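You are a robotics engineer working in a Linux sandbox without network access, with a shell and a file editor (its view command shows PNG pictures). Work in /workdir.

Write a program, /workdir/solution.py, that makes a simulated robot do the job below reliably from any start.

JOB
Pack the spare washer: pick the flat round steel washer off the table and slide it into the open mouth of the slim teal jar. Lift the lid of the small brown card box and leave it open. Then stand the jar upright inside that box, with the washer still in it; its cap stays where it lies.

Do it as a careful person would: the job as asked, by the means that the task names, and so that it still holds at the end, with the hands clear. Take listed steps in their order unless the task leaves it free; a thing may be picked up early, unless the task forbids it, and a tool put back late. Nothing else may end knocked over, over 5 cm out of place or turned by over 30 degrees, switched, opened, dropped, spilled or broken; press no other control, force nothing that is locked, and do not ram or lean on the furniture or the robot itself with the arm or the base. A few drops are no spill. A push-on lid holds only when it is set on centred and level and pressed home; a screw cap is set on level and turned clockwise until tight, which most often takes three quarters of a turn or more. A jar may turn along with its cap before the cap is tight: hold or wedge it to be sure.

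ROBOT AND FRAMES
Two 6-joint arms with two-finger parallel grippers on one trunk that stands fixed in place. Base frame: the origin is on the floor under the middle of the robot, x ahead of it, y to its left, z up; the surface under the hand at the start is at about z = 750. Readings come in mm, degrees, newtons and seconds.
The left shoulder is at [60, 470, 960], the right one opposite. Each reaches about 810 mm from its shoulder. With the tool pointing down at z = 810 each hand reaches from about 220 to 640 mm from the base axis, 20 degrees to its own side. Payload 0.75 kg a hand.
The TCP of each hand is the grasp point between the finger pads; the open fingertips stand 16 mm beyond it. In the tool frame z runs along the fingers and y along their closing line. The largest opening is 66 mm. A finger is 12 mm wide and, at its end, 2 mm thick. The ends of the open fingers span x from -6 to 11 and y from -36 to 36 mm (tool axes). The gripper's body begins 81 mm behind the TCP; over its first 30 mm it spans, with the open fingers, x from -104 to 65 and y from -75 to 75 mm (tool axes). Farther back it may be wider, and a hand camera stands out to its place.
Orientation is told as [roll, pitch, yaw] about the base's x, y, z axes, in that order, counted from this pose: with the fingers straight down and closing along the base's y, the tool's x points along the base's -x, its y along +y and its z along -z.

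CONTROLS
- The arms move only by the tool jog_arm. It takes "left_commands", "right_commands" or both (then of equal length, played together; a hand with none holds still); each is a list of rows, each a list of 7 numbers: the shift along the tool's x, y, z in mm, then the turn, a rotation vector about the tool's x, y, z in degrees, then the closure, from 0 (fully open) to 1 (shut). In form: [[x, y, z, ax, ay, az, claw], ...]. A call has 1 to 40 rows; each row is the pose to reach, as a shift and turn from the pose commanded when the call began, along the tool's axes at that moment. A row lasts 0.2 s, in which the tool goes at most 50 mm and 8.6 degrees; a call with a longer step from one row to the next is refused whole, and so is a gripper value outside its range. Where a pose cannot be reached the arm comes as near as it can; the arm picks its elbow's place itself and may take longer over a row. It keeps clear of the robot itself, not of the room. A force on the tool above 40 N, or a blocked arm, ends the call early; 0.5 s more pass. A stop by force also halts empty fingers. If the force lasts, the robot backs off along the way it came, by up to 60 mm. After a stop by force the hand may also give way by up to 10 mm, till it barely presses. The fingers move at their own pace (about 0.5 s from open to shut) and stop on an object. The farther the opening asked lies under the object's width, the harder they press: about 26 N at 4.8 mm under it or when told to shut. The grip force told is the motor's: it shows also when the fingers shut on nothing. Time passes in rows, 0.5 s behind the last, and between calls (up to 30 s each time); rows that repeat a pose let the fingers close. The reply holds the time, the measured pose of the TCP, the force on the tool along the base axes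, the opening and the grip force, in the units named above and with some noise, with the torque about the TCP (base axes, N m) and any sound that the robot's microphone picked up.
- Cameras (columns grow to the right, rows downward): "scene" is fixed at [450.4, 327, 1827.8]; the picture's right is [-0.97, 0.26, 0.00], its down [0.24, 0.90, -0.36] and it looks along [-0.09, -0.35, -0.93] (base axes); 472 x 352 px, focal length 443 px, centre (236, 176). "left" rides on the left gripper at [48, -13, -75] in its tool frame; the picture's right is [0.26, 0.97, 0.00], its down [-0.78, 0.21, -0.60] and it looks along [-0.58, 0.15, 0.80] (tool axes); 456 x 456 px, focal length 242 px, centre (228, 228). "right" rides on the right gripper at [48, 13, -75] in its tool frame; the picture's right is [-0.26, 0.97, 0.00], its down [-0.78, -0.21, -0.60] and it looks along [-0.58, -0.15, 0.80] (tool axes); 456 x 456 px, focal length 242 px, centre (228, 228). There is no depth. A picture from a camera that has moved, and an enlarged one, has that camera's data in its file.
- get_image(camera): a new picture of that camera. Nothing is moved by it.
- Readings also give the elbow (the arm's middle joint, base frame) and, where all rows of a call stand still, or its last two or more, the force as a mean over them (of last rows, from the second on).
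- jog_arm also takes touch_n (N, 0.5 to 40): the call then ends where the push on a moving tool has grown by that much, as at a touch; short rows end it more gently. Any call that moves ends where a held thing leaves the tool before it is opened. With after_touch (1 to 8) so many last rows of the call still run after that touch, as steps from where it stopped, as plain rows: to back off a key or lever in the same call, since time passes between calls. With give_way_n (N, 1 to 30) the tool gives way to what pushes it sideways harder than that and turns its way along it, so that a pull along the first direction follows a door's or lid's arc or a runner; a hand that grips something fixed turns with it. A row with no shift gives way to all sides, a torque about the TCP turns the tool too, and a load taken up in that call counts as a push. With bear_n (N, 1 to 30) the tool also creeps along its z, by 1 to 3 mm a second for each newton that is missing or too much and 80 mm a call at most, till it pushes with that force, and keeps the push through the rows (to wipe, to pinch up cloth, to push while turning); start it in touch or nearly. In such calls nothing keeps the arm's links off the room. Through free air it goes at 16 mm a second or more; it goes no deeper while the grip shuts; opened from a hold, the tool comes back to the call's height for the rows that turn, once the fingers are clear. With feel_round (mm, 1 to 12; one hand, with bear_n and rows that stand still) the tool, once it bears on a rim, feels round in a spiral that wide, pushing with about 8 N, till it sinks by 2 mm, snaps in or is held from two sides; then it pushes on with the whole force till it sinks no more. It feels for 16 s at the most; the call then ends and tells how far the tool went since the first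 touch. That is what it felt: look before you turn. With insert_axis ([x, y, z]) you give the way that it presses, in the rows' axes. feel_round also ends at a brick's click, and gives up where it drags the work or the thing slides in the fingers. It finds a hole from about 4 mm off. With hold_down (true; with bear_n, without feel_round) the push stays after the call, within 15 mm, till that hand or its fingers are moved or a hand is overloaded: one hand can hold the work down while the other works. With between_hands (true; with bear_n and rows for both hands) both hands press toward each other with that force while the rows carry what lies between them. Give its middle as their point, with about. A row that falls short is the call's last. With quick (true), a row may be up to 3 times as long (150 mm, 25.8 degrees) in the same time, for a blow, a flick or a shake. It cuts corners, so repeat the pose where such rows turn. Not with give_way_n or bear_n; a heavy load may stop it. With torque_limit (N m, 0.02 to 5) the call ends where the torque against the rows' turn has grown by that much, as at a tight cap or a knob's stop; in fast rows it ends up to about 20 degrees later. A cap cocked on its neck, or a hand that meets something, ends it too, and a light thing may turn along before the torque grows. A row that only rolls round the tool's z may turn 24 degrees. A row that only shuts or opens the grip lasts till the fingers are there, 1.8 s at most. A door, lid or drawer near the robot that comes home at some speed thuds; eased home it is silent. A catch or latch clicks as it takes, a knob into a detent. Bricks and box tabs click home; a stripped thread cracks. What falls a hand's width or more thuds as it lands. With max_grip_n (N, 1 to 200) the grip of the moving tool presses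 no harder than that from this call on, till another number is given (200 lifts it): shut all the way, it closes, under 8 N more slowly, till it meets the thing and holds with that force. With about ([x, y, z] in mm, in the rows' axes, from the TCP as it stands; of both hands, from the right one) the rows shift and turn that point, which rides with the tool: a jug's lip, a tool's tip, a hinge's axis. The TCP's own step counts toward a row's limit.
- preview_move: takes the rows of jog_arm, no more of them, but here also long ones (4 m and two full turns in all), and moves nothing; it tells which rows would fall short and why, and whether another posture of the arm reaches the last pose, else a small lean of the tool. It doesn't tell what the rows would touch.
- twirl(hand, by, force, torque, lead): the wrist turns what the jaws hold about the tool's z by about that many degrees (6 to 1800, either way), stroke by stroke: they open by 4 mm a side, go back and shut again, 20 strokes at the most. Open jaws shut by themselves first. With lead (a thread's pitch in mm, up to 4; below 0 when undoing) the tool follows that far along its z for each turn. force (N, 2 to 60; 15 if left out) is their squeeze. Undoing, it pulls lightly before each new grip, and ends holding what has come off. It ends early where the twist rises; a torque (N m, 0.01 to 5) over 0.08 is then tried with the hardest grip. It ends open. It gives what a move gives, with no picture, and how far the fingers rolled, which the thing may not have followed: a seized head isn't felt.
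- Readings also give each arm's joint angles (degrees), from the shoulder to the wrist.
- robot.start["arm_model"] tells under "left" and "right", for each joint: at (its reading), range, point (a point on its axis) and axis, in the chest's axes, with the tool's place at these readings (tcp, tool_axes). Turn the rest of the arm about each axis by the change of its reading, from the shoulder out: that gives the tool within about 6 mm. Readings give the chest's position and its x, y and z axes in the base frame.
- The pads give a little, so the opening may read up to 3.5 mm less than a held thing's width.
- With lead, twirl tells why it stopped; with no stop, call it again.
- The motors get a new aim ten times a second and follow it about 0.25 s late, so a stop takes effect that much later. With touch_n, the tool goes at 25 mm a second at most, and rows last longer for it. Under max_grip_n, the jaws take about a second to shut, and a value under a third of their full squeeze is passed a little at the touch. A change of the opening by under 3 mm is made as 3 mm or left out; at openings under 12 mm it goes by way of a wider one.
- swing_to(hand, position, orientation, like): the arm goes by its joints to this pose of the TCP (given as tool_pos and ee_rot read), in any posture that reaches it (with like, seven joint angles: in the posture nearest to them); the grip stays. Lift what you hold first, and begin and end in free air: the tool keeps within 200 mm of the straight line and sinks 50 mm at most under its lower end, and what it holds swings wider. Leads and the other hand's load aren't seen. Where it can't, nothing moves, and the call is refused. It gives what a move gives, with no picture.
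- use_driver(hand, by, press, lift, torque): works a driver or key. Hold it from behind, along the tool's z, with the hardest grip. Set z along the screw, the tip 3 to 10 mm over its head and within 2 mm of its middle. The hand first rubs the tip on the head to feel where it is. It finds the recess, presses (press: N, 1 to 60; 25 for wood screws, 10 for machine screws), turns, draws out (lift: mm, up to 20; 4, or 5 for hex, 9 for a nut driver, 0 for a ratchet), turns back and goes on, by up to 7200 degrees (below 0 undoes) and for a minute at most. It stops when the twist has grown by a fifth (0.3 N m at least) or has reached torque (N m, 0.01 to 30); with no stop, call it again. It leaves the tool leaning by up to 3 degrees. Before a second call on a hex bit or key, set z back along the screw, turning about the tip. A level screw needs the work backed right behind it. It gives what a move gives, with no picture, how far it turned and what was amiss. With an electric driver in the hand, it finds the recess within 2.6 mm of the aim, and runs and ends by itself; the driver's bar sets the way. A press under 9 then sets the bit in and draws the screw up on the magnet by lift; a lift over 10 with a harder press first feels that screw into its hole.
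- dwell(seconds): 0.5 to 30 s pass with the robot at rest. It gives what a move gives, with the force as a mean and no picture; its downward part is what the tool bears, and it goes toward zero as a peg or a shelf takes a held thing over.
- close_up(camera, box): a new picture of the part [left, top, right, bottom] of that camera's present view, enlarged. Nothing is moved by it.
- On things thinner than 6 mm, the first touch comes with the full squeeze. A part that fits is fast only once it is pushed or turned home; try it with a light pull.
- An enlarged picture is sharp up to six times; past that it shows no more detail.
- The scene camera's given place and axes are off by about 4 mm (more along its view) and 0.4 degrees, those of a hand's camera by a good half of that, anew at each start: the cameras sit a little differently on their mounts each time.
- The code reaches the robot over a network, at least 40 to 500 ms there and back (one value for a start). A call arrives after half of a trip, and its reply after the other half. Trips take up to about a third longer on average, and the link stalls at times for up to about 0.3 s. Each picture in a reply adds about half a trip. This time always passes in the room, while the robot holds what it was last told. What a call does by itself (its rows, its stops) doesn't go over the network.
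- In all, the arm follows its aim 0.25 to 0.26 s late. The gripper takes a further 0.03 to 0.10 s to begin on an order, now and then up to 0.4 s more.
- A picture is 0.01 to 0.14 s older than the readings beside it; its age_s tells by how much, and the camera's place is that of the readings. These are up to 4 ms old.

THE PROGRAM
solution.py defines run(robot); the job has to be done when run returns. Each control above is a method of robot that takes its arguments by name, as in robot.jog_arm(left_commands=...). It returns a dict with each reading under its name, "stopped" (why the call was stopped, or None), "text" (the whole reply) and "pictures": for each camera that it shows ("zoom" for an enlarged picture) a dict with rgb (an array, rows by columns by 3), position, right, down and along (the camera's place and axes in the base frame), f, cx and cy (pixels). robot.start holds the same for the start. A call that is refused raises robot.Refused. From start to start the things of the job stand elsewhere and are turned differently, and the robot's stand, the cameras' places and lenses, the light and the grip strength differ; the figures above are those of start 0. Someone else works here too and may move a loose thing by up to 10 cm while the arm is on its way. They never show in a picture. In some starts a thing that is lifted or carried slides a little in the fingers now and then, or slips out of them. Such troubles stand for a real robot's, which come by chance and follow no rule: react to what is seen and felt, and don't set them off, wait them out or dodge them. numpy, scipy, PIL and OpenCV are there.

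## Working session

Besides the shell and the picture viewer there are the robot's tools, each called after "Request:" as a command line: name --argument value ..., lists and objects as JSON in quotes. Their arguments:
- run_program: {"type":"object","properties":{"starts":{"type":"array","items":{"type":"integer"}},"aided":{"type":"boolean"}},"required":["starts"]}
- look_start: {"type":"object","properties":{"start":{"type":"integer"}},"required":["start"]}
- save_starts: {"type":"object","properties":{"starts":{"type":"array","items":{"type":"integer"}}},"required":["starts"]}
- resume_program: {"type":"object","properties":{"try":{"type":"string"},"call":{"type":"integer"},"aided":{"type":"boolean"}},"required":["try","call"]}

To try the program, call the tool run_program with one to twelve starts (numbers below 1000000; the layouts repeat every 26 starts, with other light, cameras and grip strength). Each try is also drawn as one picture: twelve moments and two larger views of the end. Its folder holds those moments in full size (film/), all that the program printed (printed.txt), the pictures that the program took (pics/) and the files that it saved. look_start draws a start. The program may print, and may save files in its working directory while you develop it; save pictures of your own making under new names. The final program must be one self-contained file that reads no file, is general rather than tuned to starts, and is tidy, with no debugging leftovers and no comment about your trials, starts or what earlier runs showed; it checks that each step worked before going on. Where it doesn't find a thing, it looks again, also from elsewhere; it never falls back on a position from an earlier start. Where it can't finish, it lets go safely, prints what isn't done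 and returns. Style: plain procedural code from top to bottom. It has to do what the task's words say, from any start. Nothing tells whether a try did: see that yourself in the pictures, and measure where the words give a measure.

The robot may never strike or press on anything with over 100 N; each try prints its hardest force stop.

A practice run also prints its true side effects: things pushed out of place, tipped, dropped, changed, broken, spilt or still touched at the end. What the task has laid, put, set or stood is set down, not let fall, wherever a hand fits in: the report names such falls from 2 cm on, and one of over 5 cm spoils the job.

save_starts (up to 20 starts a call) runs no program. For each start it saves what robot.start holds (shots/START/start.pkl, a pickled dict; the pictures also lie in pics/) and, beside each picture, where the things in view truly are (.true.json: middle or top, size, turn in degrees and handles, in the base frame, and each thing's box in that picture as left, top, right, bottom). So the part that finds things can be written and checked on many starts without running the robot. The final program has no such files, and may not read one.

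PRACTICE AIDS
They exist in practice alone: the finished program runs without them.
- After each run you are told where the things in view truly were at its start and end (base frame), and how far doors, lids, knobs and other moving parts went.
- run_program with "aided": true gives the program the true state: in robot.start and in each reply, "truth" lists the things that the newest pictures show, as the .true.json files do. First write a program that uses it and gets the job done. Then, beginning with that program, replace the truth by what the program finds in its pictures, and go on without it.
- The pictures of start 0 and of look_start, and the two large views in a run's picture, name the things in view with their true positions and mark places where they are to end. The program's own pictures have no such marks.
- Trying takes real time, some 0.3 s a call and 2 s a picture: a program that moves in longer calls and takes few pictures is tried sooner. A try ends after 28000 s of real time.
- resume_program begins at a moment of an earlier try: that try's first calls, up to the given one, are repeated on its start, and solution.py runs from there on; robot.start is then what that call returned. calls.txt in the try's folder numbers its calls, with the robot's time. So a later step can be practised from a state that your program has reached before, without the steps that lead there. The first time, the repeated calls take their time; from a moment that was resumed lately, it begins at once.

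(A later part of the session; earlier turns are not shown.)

Request:
run_program --starts '[23,6]' --aided true

```text
start 23: the program ran to its end; ended at 53 s after 60 calls; force stops 0; side effects: none; picture: runs/007_start23/film.png
truly, at the start (base frame, mm): washer middle [519.0, -227.0, 751.0], turned 90.0 degrees; teal jar top [450.0, 0.0, 754.0], turned 55.0 degrees; bolt box lid middle [490.0, 193.0, 801.0], turned to -0.0 degrees (shut 0.0, open 130.0); teal ribbed jar middle [450.0, 0.0, 847.0], turned 55.0 degrees; spares box top [493.0, 196.0, 754.0], turned -40.0 degrees; bolt box middle [493.0, 196.0, 775.0], turned -40.0 degrees
truly, at the end (base frame, mm): washer middle [450.0, -1.0, 755.0], turned 112.0 degrees; bolt box lid middle [490.0, 193.0, 801.0], turned to -0.0 degrees (shut 0.0, open 130.0); teal ribbed jar middle [450.0, 0.0, 847.0], turned 55.0 degrees; spares box top [493.0, 196.0, 754.0], turned -40.0 degrees; bolt box middle [493.0, 196.0, 775.0], turned -40.0 degrees; teal ribbed jar cap middle [750.0, -100.0, 760.0], turned -90.0 degrees; vice jaw middle [340.0, 680.0, 820.0], slid to 0.0 (shut 0.0, open 80.0)
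truly, parts that move: bolt box lid turns from 0 (shut) to 130 (open) degrees: -0 at the start, -0 to -0 on the way, -0 at the end; vice jaw slides from 0 (shut) to 80 (open) mm: 0 at the start, 0 to 0 on the way, 0 at the end
washer [ 518.8 -228.4  750. ] 0 {'name': 'washer', 'centre': [519.0, -227.0, 751.0], 'size': [24.0, 24.0, 3.0], 'yaw': 90.0, 'tilt': 0, 'foot_top_z': [750.0, 753.0]}
jar [449.4  -2.9 750. ] 0 {'name': 'teal ribbed jar', 'centre': [450.0, 0.0, 847.0], 'size': [64.0, 64.0, 195.0], 'yaw': 55.0, 'tilt': 0, 'foot_top_z': [750.0, 945.0]}
box [492.3 197.5 750. ] -130 {'name': 'bolt box', 'centre': [493.0, 196.0, 775.0], 'size': [112.0, 72.0, 50.0], 'yaw': -40.0, 'tilt': 0, 'foot_top_z': [750.0, 800.0]}
fix right washer 0.67 [-1.3  0.6 -0.1] [-0.1  0.2  0. ]
False [ 48.4  11.4 -75.1]
miss 1.5851337176141864
fix right washer 0.66 [ 0.7  0.5 -1.2] [ 0.2 -0.   0. ]
[ 0.3 -0.7  1.2] [-0.2 -0.2  0. ]
miss 1.9807922537024925
fix right washer 0.66 [ 1.1 -1.2  0.2] [ 0.2 -0.   0. ]
[-0.8  0.7  1. ] [-0.3 -0.2  0. ]
miss 0.6713900674336676
fix right washer 0.67 [ 0.7 -0.4  0.6] [ 0.2 -0.   0. ]
[-1.5  1.2  0.4] [-0.6 -0.1  0. ]
miss 1.143100632215769
fix right washer 0.64 [0.8 0.4 0.7] [ 0.3 -0.   0. ]
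[-2.3  1.1 -0.3] [-0.9 -0.1  0. ]
miss 2.558476285545863
fix right washer 0.66 [-0.1 -0.8 -0.3] [0.1 0.2 0. ]
[-2.4  1.8  0. ] [-0.9 -0.3 -0. ]
fix right washer 0.67 [-0.4  0.4  0. ] [-0.3 -0.1 -0. ]
down [ 4.8  0.8 17.1] [4.0, 2.7, 7.3]
fix right washer 0.67 [ 0.2 -0.3 -0.1] [0.3 0.2 0. ]
down [ 4.8  0.4 17.2]
grip 22.9 20.6
grip 22.9
pitch 20
grip 22.9
fix right jar 0.87 [-7.  -2.8  0.9] [-0.7  2.  -0. ]
fix right jar 0.87 [0.4 1.3 1.1] [ 0.3 -0.3  0. ]
31.9  [217.9, -287.0, 1146.9]
right joints allow a turn about the tool's z of: [170.0, -170.0]
chest position: [0.1, -0.0, 959.9]
chest axes: [[1.0, 0.0, 0.0], [0.0, 1.0, 0.0], [0.0, 0.0, 1.0]]
heard: thud

start 6: the program ran to its end; ended at 46 s after 51 calls; force stops 0; side effects: none; picture: runs/007_start6/film.png
truly, at the start (base frame, mm): washer middle [316.0, -213.0, 751.0], turned 92.0 degrees; teal jar top [380.0, 78.0, 754.0], turned -106.0 degrees; bolt box lid middle [536.0, 255.0, 801.0], turned to -0.0 degrees (shut 0.0, open 130.0); teal ribbed jar middle [380.0, 78.0, 847.0], turned -106.0 degrees; spares box top [538.0, 251.0, 754.0], turned -154.0 degrees
truly, at the end (base frame, mm): bolt box lid middle [536.0, 255.0, 801.0], turned to -0.0 degrees (shut 0.0, open 130.0); teal ribbed jar middle [381.0, 77.0, 847.0], turned -107.0 degrees; spares box top [538.0, 251.0, 754.0], turned -154.0 degrees; teal ribbed jar cap middle [600.0, 0.0, 760.0], turned -90.0 degrees; bolt box middle [538.0, 251.0, 775.0], turned -154.0 degrees
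truly, parts that move: bolt box lid turns from 0 (shut) to 130 (open) degrees: -0 at the start, -0 to -0 on the way, -0 at the end
washer [ 316.2 -213.3  750. ] 0 {'name': 'washer', 'centre': [316.0, -213.0, 751.0], 'size': [24.0, 24.0, 3.0], 'yaw': 92.0, 'tilt': 0, 'foot_top_z': [750.0, 753.0]}
jar [381.1  75.5 750. ] 0 {'name': 'teal ribbed jar', 'centre': [380.0, 78.0, 847.0], 'size': [64.0, 64.0, 195.0], 'yaw': -106.0, 'tilt': 0, 'foot_top_z': [750.0, 945.0]}
box [536.  246.9 750. ] 117 None
fix right washer 0.67 [ -3.1 -14.4   1. ] [-2.1  0.7  0. ]
False [ 48.2  11.4 -75.4]
miss 1.156631308309502
fix right washer 0.66 [-1.8  0.8 -1.7] [-0.2  0.6 -0. ]
[2.2 8.8 1.2] [ 2.2 -1.2  0. ]
miss 1.728502647345041
fix right washer 0.66 [ 1.3 -1.1  2. ] [-0.3 -0.2  0. ]
[ 1.2  9.5 -0.7] [ 2.5 -1.   0. ]
miss 0.8989787115598449
fix right washer 0.66 [ 0.3 -0.6  0.3] [-0.2  0.   0. ]
[ 0.8  9.9 -1.1] [ 2.8 -1.1  0. ]
miss 1.317906815460041
fix right washer 0.66 [ 0.1 -0.1 -0.2] [0.  0.3 0. ]
[ 0.5 10.  -0.8] [ 2.7 -1.3  0. ]
miss 1.248018789534173
fix right washer 0.66 [-0.  -0.3  0.7] [0.4 0.1 0. ]
[ 0.4 10.4 -1.6] [ 2.3 -1.4  0. ]
fix right washer 0.66 [ 0.   0.1 -0.3] [-0.1 -0.  -0. ]
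down [ 3.8  1.2 15. ] [1.1, -0.2, 16.2]
fix right washer 0.64 [ 0.2 -0.2  0. ] [0.5 0.1 0. ]
down [ 3.8  0.9 15. ]
grip 22.2 32.9
grip 22.2
pitch 30
grip 22.2
fix right jar 0.86 [ 4.5 -2.5 -7.2] [-1.  -0.6  0. ]
  call 41 stopped: stopped in row 4 (right hand): the held thing left the tool; the commanded pose is now the measured one
fix right jar 0.85 [ 0.  -0.9  0.1] [-0.1  0.  -0. ]
28.0 bow: [180.0, -270.0, 1156.9]
right joints allow a turn about the tool's z of: [170.0, -170.0]
chest position: [-0.1, -0.0, 960.0]
chest axes: [[1.0, 0.0, 0.0001], [0.0, 1.0, 0.0], [-0.0001, 0.0, 1.0]]
```

```bash
cd /workdir && ls src dev runs && cat src/a_head.py && cat src/b_vision.py
```

```text
dev:
build.sh
col.py
core.py
ef.py
fing.py
fing2.py
fing3.py
fing4.py
jarprof.py
kin.py
lib0.py
lib1.py
list.py
m1.png
m2.png
m_start16.png
m_start2.png
m_start3.png
mont.py
t_find.py
truth.py
x1.py

runs:
003_start1
004_start1
004_start12
005_start16
005_start2
005_start3
006_start23
007_start23
007_start6

src:
a_head.py
b_vision.py
c_arm.py
d_look.py
z_dev.py
"""Pack the spare washer: washer into the jar, box lid up, jar into the box.

Lengths are in mm, angles in degrees.  A pose is a pair (position, rotation matrix).
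The arms' readings are some degrees off, so every fine move follows a look with a hand
camera, in which the outline of a thing of known shape tells where the hand really is.
"""
import cv2
import numpy as np
from scipy.spatial.transform import Rotation

TABLE = 750.0
UP = np.array([0.0, 0.0, 1.0])
WORK_AREA = ((150.0, 850.0), (-480.0, 520.0))

# The things, each in a frame at the middle of its foot.  The box's front is its +x.
WASHER_R, WASHER_HOLE_R, WASHER_H = 12.0, 6.5, 2.5
JAR_R, JAR_H, NECK_R, MOUTH_R = 32.0, 195.0, 27.8, 26.4
BOX_X, BOX_Y, BOX_H, CARD = 36.0, 56.0, 50.0, 1.5
LID_LENGTH, LID_OPEN = 80.0, 130.0

# The open +y finger in the tool frame: the corners of its outline as its camera sees it.
FINGER_OUTLINE = np.array([[-21.8, 38.4, -44.2], [-1.6, 33.3, 16.0], [8.7, 33.4, 16.0], [14.2, 45.8, -11.7]])
FINGER_ROOT = np.array([[-27.0, 39.0, -62.0], [25.0, 39.0, -62.0], [24.0, 68.0, -62.0], [-20.0, 68.0, -62.0]])
TIP_X, TIP_Z, FULL_OPENING = 3.5, 16.0, 66.0

# The arm: link lengths, and the ranges of waist, shoulder, elbow, forearm, wrist and roll.
SIDE = {"left": -1.0, "right": 1.0}
UPPER_ARM, ELBOW_OFFSET, FOREARM, WRIST_TO_TCP = 300.0, 59.55, 300.0, 199.8
JOINT_LOW = np.array([-175.0, -104.0, 2.0, -175.0, -105.0, -175.0])
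JOINT_HIGH = np.array([175.0, 70.0, 178.0, 175.0, 126.0, 175.0])
TOOL_DOWN = np.diag([-1.0, 1.0, -1.0])


class Trouble(Exception):
    """A step that cannot be finished."""


# ---------------------------------------------------------------- geometry

def unit(v):
    return v / np.linalg.norm(v, axis=-1, keepdims=True)


def turn(vector):
    """The rotation matrix of a rotation vector."""
    return cv2.Rodrigues(np.radians(np.asarray(vector, float)))[0]


def turn_vector(rotation):
    return Rotation.from_matrix(rotation).as_rotvec(degrees=True)


def rot_x(angle):
    return turn([angle, 0, 0])


def rot_y(angle):
    return turn([0, angle, 0])


def rot_z(angle):
    return turn([0, 0, angle])


def heading(v):
    return np.degrees(np.arctan2(v[1], v[0]))


def tilt_of(rotation):
    return np.degrees(np.arccos(np.clip(rotation[2, 2], -1, 1)))


def placed(pose, points):
    """Points of a thing's own frame in the base frame."""
    return pose[0] + np.asarray(points, float) @ pose[1].T


def seen_from(pose, points):
    """Points of the base frame in a thing's own frame."""
    return (np.asarray(points, float) - pose[0]) @ pose[1]


def on_table(xy, yaw=0.0):
    return np.array([xy[0], xy[1], TABLE]), rot_z(yaw)


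def circle(radius, z, angles):
    """Points of a level circle, and its tangents."""
    c, s = np.cos(np.radians(angles)), np.sin(np.radians(angles))
    return np.stack([radius * c, radius * s, z + 0 * c], 1), np.stack([-s, c, 0 * c], 1)


def block(x0, x1, y0, y1, z0, z1):
    return np.array([[x, y, z] for x in (x0, x1) for y in (y0, y1) for z in (z0, z1)], float)


def lid_point(along, across, above, angle):
    """A point of the lid, measured from its hinge, in the box's frame."""
    return np.array([-BOX_X, 0.0, BOX_H]) + rot_y(-angle) @ [along, across, above]


def box_parts(lid_angle):
    """The corners of the box's body and of its lid."""
    lid = [lid_point(*corner, lid_angle) for corner in block(0, LID_LENGTH, -BOX_Y, BOX_Y, 0, CARD)]
    return [block(-BOX_X, BOX_X, -BOX_Y, BOX_Y, 0, BOX_H), np.array(lid)]


# ---------------------------------------------------------------- pictures

LIGHT, WARM, TEAL = np.eye(3)


def make_view(picture, eye=None, axes=None):
    """A picture as three maps (lightness, red over blue, green over red) with its camera."""
    logs = np.log(cv2.GaussianBlur(picture["rgb"].astype(np.float32), (0, 0), 0.8) + 8)
    maps = np.stack([logs.mean(2), logs[..., 0] - logs[..., 2], logs[..., 1] - logs[..., 0]], -1)
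    return {
        "maps": maps,
        "eye": np.array(picture["position"], float) if eye is None else eye,
        "axes": np.array([picture[k] for k in ("right", "down", "along")], float) if axes is None else axes,
        "f": picture["f"],
        "centre": np.array([picture["cx"], picture["cy"]], float),
        "hidden": np.zeros(maps.shape[:2], np.uint8),
    }


def project(view, points):
    local = (np.asarray(points, float) - view["eye"]) @ view["axes"].T
    return view["centre"] + view["f"] * local[..., :2] / np.maximum(local[..., 2:], 1.0)


def sample(image, pixels):
    """An image's values at an array of pixels that has two leading axes."""
    grid = np.clip(pixels - 0.5, -10, 5000).astype(np.float32)
    return cv2.remap(image, grid, None, cv2.INTER_LINEAR, borderMode=cv2.BORDER_REPLICATE)


def in_sight(view, pixels):
    height, width = view["hidden"].shape
    inside = ((pixels > 2) & (pixels < [width - 2, height - 2])).all(-1)
    index = np.clip(pixels, 0, [width - 1, height - 1]).astype(int)
    return inside & (view["hidden"][index[..., 1], index[..., 0]] == 0)


def hide(view, points, margin=3):
    """Marks the part of a view that a convex body with these corners covers."""
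    hull = cv2.convexHull(np.clip(project(view, points), -20000, 20000).astype(np.int32))
    cv2.fillConvexPoly(view["hidden"], hull, 1)
    cv2.polylines(view["hidden"], [hull], True, 1, 2 * margin)


# ---------------------------------------------------------------- outlines
# An outline function takes the eye, in the thing's frame, and gives a list of edges:
# (points, tangents, contrast).  Seen from the eye the thing lies to the left of the
# tangents, and its colour exceeds that on the other side by the mix of maps in contrast.

def straight_edge(a, b, contrast, spacing=3.0):
    count = max(2, int(np.linalg.norm(b - a) / spacing))
    return a + np.outer(np.linspace(0.08, 0.92, count), b - a), np.tile(unit(b - a), (count, 1)), contrast


def convex_outline(parts, eye, contrast):
    """The outline of a union of convex bodies."""
    along = unit(np.mean(np.concatenate(parts), 0) - eye)
    right = unit(np.cross(along, [0.3, 0.5, 0.8]))
    view = {"eye": eye, "axes": np.array([right, np.cross(along, right), along]), "f": 1000.0, "centre": 0.0}
    flat = [project(view, part).astype(np.float32) for part in parts]
    orders = [cv2.convexHull(points, clockwise=True, returnPoints=False).ravel() for points in flat]
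    edges = []
    for i, (part, order) in enumerate(zip(parts, orders)):
        for a, b in zip(part[order], part[np.roll(order, -1)]):
            if np.linalg.norm(b - a) < 6:
                continue
            points, tangents, _ = straight_edge(a, b, contrast)
            free = np.array([all(cv2.pointPolygonTest(flat[k][orders[k]], tuple(pixel), True) < (-1 if k < i else 1)
                                 for k in range(len(parts)) if k != i) for pixel in project(view, points)])
            edges.append((points[free], tangents[free], contrast))
    return edges


def box_outline(lid_angle):
    return lambda eye: convex_outline(box_parts(lid_angle), eye, 5.0 * WARM)


def washer_outline(eye):
    facing = heading(eye)
    near, far = facing + np.arange(-85, 86, 7.0), facing + np.arange(95, 266, 7.0)
    edges = [circle(WASHER_R, WASHER_H, far), circle(WASHER_R, WASHER_H, near)]
    for angles in (near, far):
        points, tangents = circle(WASHER_HOLE_R, WASHER_H, angles[::2])
        edges.append((points, -tangents))
    return [(points, tangents, -5.0 * WARM) for points, tangents in edges]


def jar_radius(z):
    return np.interp(z, [0, 4, 166, 179, JAR_H], [29.0, 31.5, 31.5, NECK_R, NECK_R])


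def jar_outline(eye):
    facing, distance = heading(eye), np.hypot(eye[0], eye[1])
    edges = []
    if distance > JAR_R + 8:
        heights = np.arange(10.0, 190.0, 4.0)
        radii = jar_radius(heights)
        spread = np.degrees(np.arccos(radii / distance))
        for side in (-1, 1):
            points = circle(radii, heights, facing + side * spread)[0]
            edges.append((points, np.tile(side * UP, (len(points), 1)), 3.0 * TEAL))
        edges.append((*circle(30.0, 1.0, facing + np.linspace(-0.8, 0.8, 20) * spread[0]), 3.0 * TEAL))
        edges.append((*circle(NECK_R, JAR_H, facing + np.linspace(spread[-1] + 8, 352 - spread[-1], 30)), 3.0 * TEAL))
    else:
        edges.append((*circle(NECK_R, JAR_H, np.arange(0, 360, 9.0)), 3.0 * TEAL))
    edges.append((*circle(MOUTH_R, JAR_H, np.arange(0, 360, 9.0)), -2.0 * LIGHT))
    return edges


def finger_outline(_eye):
    edges = []
    for corners in (FINGER_OUTLINE, FINGER_OUTLINE[::-1] * [1, -1, 1]):
        edges += [straight_edge(a, b, -1.5 * LIGHT, min(2.0, np.linalg.norm(b - a) / 10))
                  for a, b in zip(corners, corners[1:])]
    return edges


# ---------------------------------------------------------------- fitting outlines to pictures

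def outline_in_view(view, outline, pose):
    """An outline's points in the base frame, their pixels, outward normals and contrasts."""
    edges = outline(seen_from(pose, view["eye"]))
    points = placed(pose, np.concatenate([edge[0] for edge in edges]))
    tangents = np.concatenate([edge[1] for edge in edges]) @ pose[1].T
    contrast = np.concatenate([np.tile(edge[2], (len(edge[0]), 1)) for edge in edges])
    pixels = project(view, points)
    run = unit(project(view, points + 0.1 * tangents) - pixels + 1e-9)
    return points, pixels, np.stack([-run[:, 1], run[:, 0]], 1), contrast


def best_shift(view, pixels, normals, contrast, reach, band):
    """The shift of an outline in the picture that best parts the thing's colour from the rest."""
    maps = cv2.GaussianBlur(view["maps"], (0, 0), band / 2)
    steps = np.arange(-reach, reach + 1e-6, max(band / 2, reach / 20))
    shifts = np.stack(np.meshgrid(steps, steps), -1).reshape(-1, 1, 2)
    inner, outer = pixels - band * normals + shifts, pixels + band * normals + shifts
    step = ((sample(maps, inner) - sample(maps, outer)) * contrast).sum(-1)
    score = (np.clip(step, -0.5, 1.0) * in_sight(view, inner) * in_sight(view, outer)).mean(1)
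    return shifts[np.argmax(score - 0.03 * (np.linalg.norm(shifts[:, 0], axis=1) / reach) ** 2), 0]


def nearest_edges(view, pixels, normals, contrast, reach):
    """How far along each normal the best edge lies, and whether it is a clear one."""
    half = int(max(2, reach / 2))
    offsets = np.arange(-2 * int(reach) - half, 2 * int(reach) + half + 1) / 2
    line = pixels[:, None] + normals[:, None] * offsets[:, None]
    profile = (sample(view["maps"], line) * contrast[:, None]).sum(-1)
    total = np.cumsum(profile, 1) - profile / 2
    step = (2 * total[:, half:-half] - total[:, :-2 * half] - total[:, 2 * half:]) / half
    offsets = offsets[half:-half]
    rows = np.arange(len(pixels))
    best = np.clip(np.argmax(step * (1 - 0.3 * (offsets / reach) ** 2), 1), 1, len(offsets) - 2)
    before, peak, after = step[rows, best - 1], step[rows, best], step[rows, best + 1]
    found = offsets[best] + np.clip(0.25 * (before - after) / np.minimum(before - 2 * peak + after, -1e-9), -0.5, 0.5)
    return found, (peak > 0.1) & in_sight(view, pixels + normals * found[:, None])


def align(views, outline, pose, pivot, spread, search=0.0, reach=10.0):
    """Moves a thing till its outline lies on the edges in the views.

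    spread tells how far it may be off (3 shifts, 3 turns about the pivot), search how far
    in mm it is first looked for, and reach how far single edges may lie from there.
    Returns the pose and the share of the outline in sight that lies on an edge.
    """
    spread = np.maximum(np.asarray(spread, float), 1e-3)
    scales = [view["f"] / np.linalg.norm(pose[0] - view["eye"]) for view in views]
    change, fitted, share = np.zeros(6), pose, 0.0
    stages = [reach * 0.6 ** k for k in range(12) if reach * 0.6 ** k > 0.3 / max(scales) * 6] + [0.0, 0.0]
    for stage in ([None] if search else []) + stages:
        lines, misses, windows, clear, visible = [], [], [], [], []
        for view, scale in zip(views, scales):
            points, pixels, normals, contrast = outline_in_view(view, outline, fitted)
            window = max(2.5, (reach if stage is None else stage) * scale)
            if stage is None:
                miss = normals @ best_shift(view, pixels, normals, contrast, search * scale, max(1.5, window / 2))
                good = np.ones(len(miss), bool)
            else:
                miss, good = nearest_edges(view, pixels, normals, contrast, window)
                good &= in_sight(view, pixels)
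            slope = np.stack([((project(view, points + 0.01 * axis) - pixels) * normals).sum(1) * 100
                              for axis in np.eye(3)], 1)
            lines.append(np.hstack([slope, np.radians(np.cross(points - pivot - change[:3], slope))]))
            misses.append(miss)
            windows.append(np.full(len(miss), window))
            clear.append(good)
            visible.append(in_sight(view, pixels))
        lines, misses, windows, clear, visible = map(np.concatenate, (lines, misses, windows, clear, visible))
        step = np.zeros(6)
        for softness in (1.0, 0.5, 0.3, 0.2, 0.2):
            noise = softness * windows
            weights = clear / (noise ** 2 + (misses - lines @ step) ** 2) / 8
            step = np.linalg.solve((lines.T * weights) @ lines + np.diag(spread ** -2),
                                   (lines.T * weights) @ misses - change / spread ** 2)
        change += step
        rotation = turn(change[3:])
        fitted = pivot + change[:3] + rotation @ (pose[0] - pivot), rotation @ pose[1]
        share = (clear & (abs(misses - lines @ step) < 1.3)).sum() / max(visible.sum(), 0.4 * len(visible))
    return fitted, share


# ---------------------------------------------------------------- finding things anywhere in a view

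def work_grid(z, step):
    x, y = np.meshgrid(np.arange(*WORK_AREA[0], step), np.arange(*WORK_AREA[1], step), indexing="ij")
    return np.stack([x, y, np.full_like(x, z)], -1)


def peaks(score, grid, least, apart, most=4):
    """The places of the highest separate peaks of a score over the work grid."""
    score, found = score.copy(), []
    while len(found) < most and score.max() > least:
        place = grid[np.unravel_index(np.argmax(score), score.shape)][:2]
        found.append(place)
        score[np.linalg.norm(grid[..., :2] - place, axis=-1) < apart] = -np.inf
    return found


def ring_samples(view, maps, grid, radius, count, z=0.0):
    """The maps on a ring round each place of the grid, and whether these points are in sight."""
    pixels = [project(view, grid + point) for point in circle(radius, z, np.arange(count) * 360 / count)[0]]
    return np.array([sample(maps, p) for p in pixels]), np.array([in_sight(view, p) for p in pixels])


def wood_colour(view):
    """The middle colour of the table's wood in a view."""
    pixels = project(view, work_grid(TABLE, 8.0))
    colours = sample(view["maps"], pixels)[in_sight(view, pixels)]
    if len(colours) < 10:
        return np.zeros(3)
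    colours = colours[(colours[:, 0] >= np.percentile(colours[:, 0], 50))]
    return np.median(colours[colours[:, 2] <= np.percentile(colours[:, 2], 70)], 0)


def washer_places(view):
    """Small rings that are greyer than the wood all round them."""
    grid, wood = work_grid(TABLE + WASHER_H, 2.0), wood_colour(view)
    metal, seen = ring_samples(view, view["maps"], grid, 9.0, 8)
    around, _ = ring_samples(view, view["maps"], grid, 18.0, 8)
    score = np.sort(around[..., 1] - metal[..., 1], 0)[1] - np.maximum(abs(metal[..., 2].mean(0)) - 0.2, 0)
    off_wood = abs(np.median(around, 0) - wood)
    on_wood = (off_wood[..., 0] < 1.0) & (off_wood[..., 1] < 0.2) & (off_wood[..., 2] < 0.2)
    return peaks(np.where(seen.all(0) & on_wood, score, -1), grid, 0.04, 30)


def jar_places(view):
    """Tall teal columns with a dark mouth."""
    grid, wood = work_grid(TABLE, 4.0), wood_colour(view)
    teal = np.clip((view["maps"][..., 2] - wood[2] - 0.2) / 0.15, 0, 1).astype(np.float32)
    rings = [ring_samples(view, teal, grid, 20.0, 6, z) for z in (10.0, 70.0, 130.0, JAR_H)]
    filled = np.mean([values * seen + 0.4 * ~seen for values, seen in rings], (0, 1))
    beside = np.mean([np.sort(ring_samples(view, teal, grid, 42.0, 12, z)[0], 0)[:5] for z in (10.0, 100.0, JAR_H)], (0, 1))
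    mouth, seen = ring_samples(view, view["maps"], grid, 14.0, 8, JAR_H)
    dark = np.clip(wood[0] - np.sort(mouth[..., 0], 0)[2] - 0.6, 0, 0.7)
    return peaks(np.where(seen.mean(0) > 0.5, filled - beside + 0.5 * dark, -1), grid, 0.85, 60)


def box_places(view):
    """Patches of the lid's size that are browner than the wood round them."""
    grid = work_grid(TABLE + BOX_H, 4.0)
    maps = cv2.GaussianBlur(view["maps"], (0, 0), 1.5)
    inner, seen = ring_samples(view, maps, grid, 26.0, 8)
    around, _ = ring_samples(view, maps, grid, 95.0, 12)
    wood = wood_colour(view)
    score = np.sort(inner[..., 1], 0)[2] - np.maximum(np.median(around[..., 1], 0), wood[1] - 0.05)
    brown = (np.median(inner[..., 2], 0) < wood[2] + 0.05) & (np.median(inner[..., 0], 0) > wood[0] - 1.2)
    score = cv2.GaussianBlur(np.where(brown & (seen.mean(0) > 0.6), score, 0).astype(np.float32), (0, 0), 2.5)
    return peaks(score, grid, 0.08, 100)
```

```bash
cd /workdir && cat src/c_arm.py
```

```text
# ---------------------------------------------------------------- the arm's geometry

def shoulder_of(hand):
    return np.array([60.0, -470.0 * SIDE[hand], 960.0])


def arm_points(hand, joints):
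    """The elbow, the wrist and the tool's pose at these joint angles."""
    waist, shoulder, elbow, forearm, wrist, roll = joints
    upper = rot_z(SIDE[hand] * waist) @ rot_y(shoulder)
    lower = upper @ rot_y(elbow)
    tool = lower @ rot_z(SIDE[hand] * forearm) @ rot_y(wrist) @ rot_z(SIDE[hand] * roll)
    at_elbow = shoulder_of(hand) + upper @ [ELBOW_OFFSET, 0, UPPER_ARM]
    at_wrist = at_elbow + FOREARM * lower[:, 2]
    return at_elbow, at_wrist, (at_wrist + WRIST_TO_TCP * tool[:, 2], tool)


def tool_at(hand, joints):
    return arm_points(hand, joints)[2]


def joints_for(hand, pose):
    """The joint angles for a tool pose, with the wrist bent downward; None if it is too far."""
    to_wrist = pose[0] - WRIST_TO_TCP * pose[1][:, 2] - shoulder_of(hand)
    upper, crank = np.hypot(UPPER_ARM, ELBOW_OFFSET), np.arctan2(ELBOW_OFFSET, UPPER_ARM)
    cosine = (to_wrist @ to_wrist - upper ** 2 - FOREARM ** 2) / (2 * upper * FOREARM)
    if abs(cosine) > 1:
        return None
    bend = np.arccos(cosine)
    rise = np.arctan2(np.hypot(*to_wrist[:2]), to_wrist[2])
    shoulder = np.degrees(rise - np.arctan2(FOREARM * np.sin(bend), upper + FOREARM * cosine) - crank)
    elbow, waist = np.degrees(bend + crank), heading(to_wrist)
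    rest = (rot_z(waist) @ rot_y(shoulder + elbow)).T @ pose[1]
    forearm, roll = heading(rest[:, 2]), heading([-rest[2, 0], rest[2, 1]])
    return np.array([SIDE[hand] * waist, shoulder, elbow, SIDE[hand] * forearm, tilt_of(rest), SIDE[hand] * roll])


def comfortable(joints, room=1.0):
    """Whether a posture keeps clear of the joints' ends, a stretched elbow and a straight wrist."""
    if joints is None:
        return False
    within = (joints > JOINT_LOW + 8 * room).all() and (joints < JOINT_HIGH - 8 * room).all()
    return bool(within and joints[2] > 17 + 15 * room and joints[4] > 4 + 10 * room and abs(joints[3]) < 125 - 20 * room)


def motor_lead(hand, joints, directions):
    """How far each motor's aim has to lead the joint for it to come to rest there."""
    _, wrist, (tcp, _) = arm_points(hand, joints)
    lever = np.linalg.norm((0.75 * wrist + 0.25 * tcp - shoulder_of(hand))[:2])
    rising = np.array([0.17, -0.15, 0.0, 0.12, 0.23, 0.2])
    falling = np.array([-0.17, -0.1 - 0.0053 * lever, -0.62, -0.08, -0.28, -0.2])
    return (rising + falling) / 2 + directions * (rising - falling) / 2


def hand_down(yaw, pitch=0.0):
    """Fingers down and closing level, then swung by pitch toward the heading yaw."""
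    return rot_z(yaw) @ rot_y(-pitch) @ TOOL_DOWN


def arm_balls(hand, pose, opening=FULL_OPENING, joints=None):
    """Balls (x, y, z, radius) that cover the hand and the forearm."""
    half = opening / 2
    balls = [[-68, 0, -104, 42], [42, 0, -88, 26], [0, 0, -110, 48], [0, 0, -155, 48], [0, 0, -200, 45]]
    for side in (-1, 1):
        balls += [[3, side * (half + 3), 10, 7], [2, side * (half + 7), -6, 11], [0, side * (half + 12), -26, 18],
                  [0, side * (half + 18), -58, 27], [-15, side * 52, -98, 28], [15, side * 52, -98, 28]]
    balls = np.array(balls, float)
    balls[:, :3] = placed(pose, balls[:, :3])
    if joints is not None:
        elbow, wrist, _ = arm_points(hand, joints)
        balls = np.vstack([balls, [[*(wrist + share * (elbow - wrist)), 42] for share in (0.2, 0.4, 0.6, 0.8, 1.0)]])
    return balls


def gap_to_jar(balls, jar):
    local = seen_from(jar, balls[:, :3])
    radial = np.hypot(local[:, 0], local[:, 1]) - JAR_R
    axial = abs(local[:, 2] - JAR_H / 2) - JAR_H / 2
    outside = np.hypot(np.maximum(radial, 0), np.maximum(axial, 0))
    return (outside + np.minimum(np.maximum(radial, axial), 0) - balls[:, 3]).min()


def gap_to_box(balls, box, lid_angle):
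    hinge = placed(box, lid_point(0, 0, 0, lid_angle)), box[1] @ rot_y(-lid_angle)
    gaps = []
    for pose, middle, half in ((box, [0, 0, BOX_H / 2], [BOX_X, BOX_Y, BOX_H / 2]),
                               (hinge, [LID_LENGTH / 2, 0, 0], [LID_LENGTH / 2, BOX_Y, CARD])):
        beyond = np.maximum(abs(seen_from(pose, balls[:, :3]) - middle) - half, 0)
        gaps.append((np.linalg.norm(beyond, axis=1) - balls[:, 3]).min())
    return min(gaps)


def gap_to_balls(balls, others):
    apart = np.linalg.norm(balls[:, None, :3] - others[None, :, :3], axis=-1)
    return (apart - balls[:, None, 3] - others[None, :, 3]).min()


# ---------------------------------------------------------------- moving an arm
# The state is one dict: the robot, its last readings, what is known of the things, and for
# each hand its motors' aim, its camera's mount and the error of its readings.

def other(hand):
    return "left" if hand == "right" else "right"


def read_pose(state, hand):
    readings = state["readings"]
    rotation = Rotation.from_euler("xyz", readings[hand + "_ee_rot"], degrees=True).as_matrix() @ TOOL_DOWN
    return np.array(readings[hand + "_tool_pos"], float), rotation


def read_joints(state, hand):
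    told = np.delete(np.array(state["readings"][hand + "_joint angles"], float), 2)
    finer = joints_for(hand, read_pose(state, hand))
    return finer if finer is not None and abs(finer - told).max() < 0.4 else told


def opening_of(state, hand):
    return state["readings"][hand + "_opening"]


def hand_pose(state, hand):
    """Where the tool really is, as far as the last look tells."""
    position, rotation = read_pose(state, hand)
    return position + state[hand]["shift"], state[hand]["twist"] @ rotation


def joints_to_reach(state, hand, pose):
    return joints_for(hand, (pose[0] - state[hand]["shift"], state[hand]["twist"].T @ pose[1]))


def pose_at_joints(state, hand, joints):
    position, rotation = tool_at(hand, joints)
    return position + state[hand]["shift"], state[hand]["twist"] @ rotation


def run_rows(state, hand, aims, **options):
    """Sends motor aims as the rows of one call."""
    arm = state[hand]
    origin = tool_at(hand, arm["aim"])
    rows = []
    for aim in aims:
        position, rotation = tool_at(hand, aim)
        row = [*seen_from(origin, position), *turn_vector(origin[1].T @ rotation), arm["claw"]]
        rows.append([float(value) for value in row])
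    state["readings"] = state["robot"].jog_arm(**{hand + "_commands": rows}, **options)
    arm["aim"] = aims[-1]
    return state["readings"]["stopped"]


def follow(state, hand, postures, **options):
    """Goes through these postures, one a row, leading each motor by its friction."""
    arm = state[hand]
    start = last = read_joints(state, hand)
    aims, previous = [], arm["aim"]
    for joints in postures:
        arm["directions"] = np.clip(arm["directions"] + (joints - last) / 0.06, -1, 1)
        aim = joints + motor_lead(hand, joints, arm["directions"])
        a, b = tool_at(hand, previous), tool_at(hand, aim)
        count = 1 + int(max(np.linalg.norm(b[0] - a[0]) / 46, np.linalg.norm(turn_vector(a[1].T @ b[1])) / 8.2))
        aims += [previous + (aim - previous) * (k + 1) / count for k in range(count)]
        last, previous = joints, aim
    stopped = None
    while aims and not stopped:
        stopped = run_rows(state, hand, aims[:40], **options)
        aims = aims[40:]
    joints = read_joints(state, hand)
    likely_aim = joints + motor_lead(hand, joints, 0 if stopped else arm["directions"])
    trust = 1.0 if stopped else 0.5 * ((abs(joints - start) > 0.15) & (abs(arm["directions"]) == 1))
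    arm["aim"] = arm["aim"] + trust * (likely_aim - arm["aim"])
    return stopped


def poses_between(start, end, speed):
    swing = turn_vector(end[1] @ start[1].T)
    count = 1 + int(max(np.linalg.norm(end[0] - start[0]), 5 * np.linalg.norm(swing)) / (0.2 * speed))
    return [(start[0] + share * (end[0] - start[0]), turn(share * swing) @ start[1])
            for share in np.arange(1, count + 1) / count]


def glide(state, hand, poses, speed=60.0, **options):
    """Moves the tool in straight lines through these poses, at a speed in mm a second."""
    path = [hand_pose(state, hand)]
    for pose in poses:
        path += poses_between(path[-1], pose, speed)
    postures = [joints_to_reach(state, hand, pose) for pose in path[1:]]
    if not all(comfortable(joints, 0.0) for joints in postures):
        raise Trouble("the %s hand cannot reach there" % hand)
    return follow(state, hand, postures, **options)


def settle(state, hand, pose, tolerance=2.0, speed=60.0, tries=4):
    """Goes to a pose and corrects what the soft joints leave over; returns what still is."""
    for _ in range(tries):
        stopped = glide(state, hand, [pose], speed)
        miss = np.linalg.norm(hand_pose(state, hand)[0] - pose[0])
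        if stopped or miss < tolerance:
            break
    return miss


def set_fingers(state, hand, opening, **options):
    """Opens or shuts the fingers with the arm at rest; returns the opening that results."""
    state[hand]["claw"] = float(np.clip(1 - opening / FULL_OPENING, 0, 1))
    run_rows(state, hand, [state[hand]["aim"]] * 5, **options)
    return opening_of(state, hand)


def clearance(state, hand, joints):
    """The least gap between an arm in this posture and the table, the things and the other arm."""
    balls = arm_balls(hand, pose_at_joints(state, hand, joints), opening_of(state, hand), joints)
    rest = arm_balls(other(hand), hand_pose(state, other(hand)), joints=read_joints(state, other(hand)))
    gaps = [(balls[:, 2] - balls[:, 3]).min() - TABLE, gap_to_balls(balls, rest) - 20]
    if state["jar"] is not None:
        gaps.append(gap_to_jar(balls, state["jar"]))
    if state["box"] is not None:
        gaps.append(gap_to_box(balls, state["box"], state["lid"]))
    return min(gaps)


def postures_between(hand, start, end, speed):
    poses = [tool_at(hand, start + share * (end - start)) for share in np.linspace(0, 1, 7)]
    longest = max(max(np.linalg.norm(b[0] - a[0]), 5 * np.linalg.norm(turn_vector(a[1].T @ b[1])))
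                  for a, b in zip(poses, poses[1:]))
    count = 1 + int(6 * longest / (0.2 * speed))
    return [start + (end - start) * (k + 1) / count for k in range(count)]


def raised(hand, joints, height):
    """The posture with the shoulder drawn back till the fingers are at this height."""
    joints = joints.copy()
    while tool_at(hand, joints)[0][2] < height and joints[1] > -60:
        joints[1] -= 2.0
    return joints


def travel(state, hand, goal, speed=180.0):
    """Goes to a posture by the joints, over the things if the direct way is not clear."""
    start = read_joints(state, hand)
    wanted = min(45.0, clearance(state, hand, start) - 3, clearance(state, hand, goal) - 3)
    best, best_gap = None, -np.inf
    for height in (0, 900, 1030, 1100, 1200):
        stops = [start, raised(hand, start, height), raised(hand, goal, height), goal]
        path = [joints for a, b in zip(stops, stops[1:]) if (a != b).any() for joints in postures_between(hand, a, b, speed)]
        gap = min([clearance(state, hand, joints) for joints in path], default=wanted)
        if gap > best_gap:
            best, best_gap = path, gap
        if gap >= wanted:
            break
    if best_gap < min(wanted, 8.0):
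        raise Trouble("the %s arm has no clear way" % hand)
    if best and follow(state, hand, best):
        raise Trouble("the %s arm was stopped on its way" % hand)


def park(state, hand):
    """Takes an arm up and to its own side, out of the scene camera's way."""
    goal = np.array([0.0, -20.0, 90.0, 0.0, 95.0, 0.0])
    if abs(read_joints(state, hand) - goal).max() > 15:
        travel(state, hand, goal)


def new_state(robot):
    state = {"robot": robot, "readings": robot.start, "washer": None, "jar": None, "box": None, "lid": 0.0, "done": []}
    for hand in SIDE:
        pose, camera = read_pose(state, hand), make_view(robot.start["pictures"][hand])
        joints = read_joints(state, hand)
        state[hand] = {"aim": joints + motor_lead(hand, joints, 0), "directions": np.zeros(6), "claw": 0.0,
                       "shift": np.zeros(3), "twist": np.eye(3), "calibrated": False,
                       "camera": dict(camera, eye=seen_from(pose, camera["eye"]), axes=camera["axes"] @ pose[1])}
    state["scene"] = {"camera": make_view(robot.start["pictures"]["scene"])}
    return state
```

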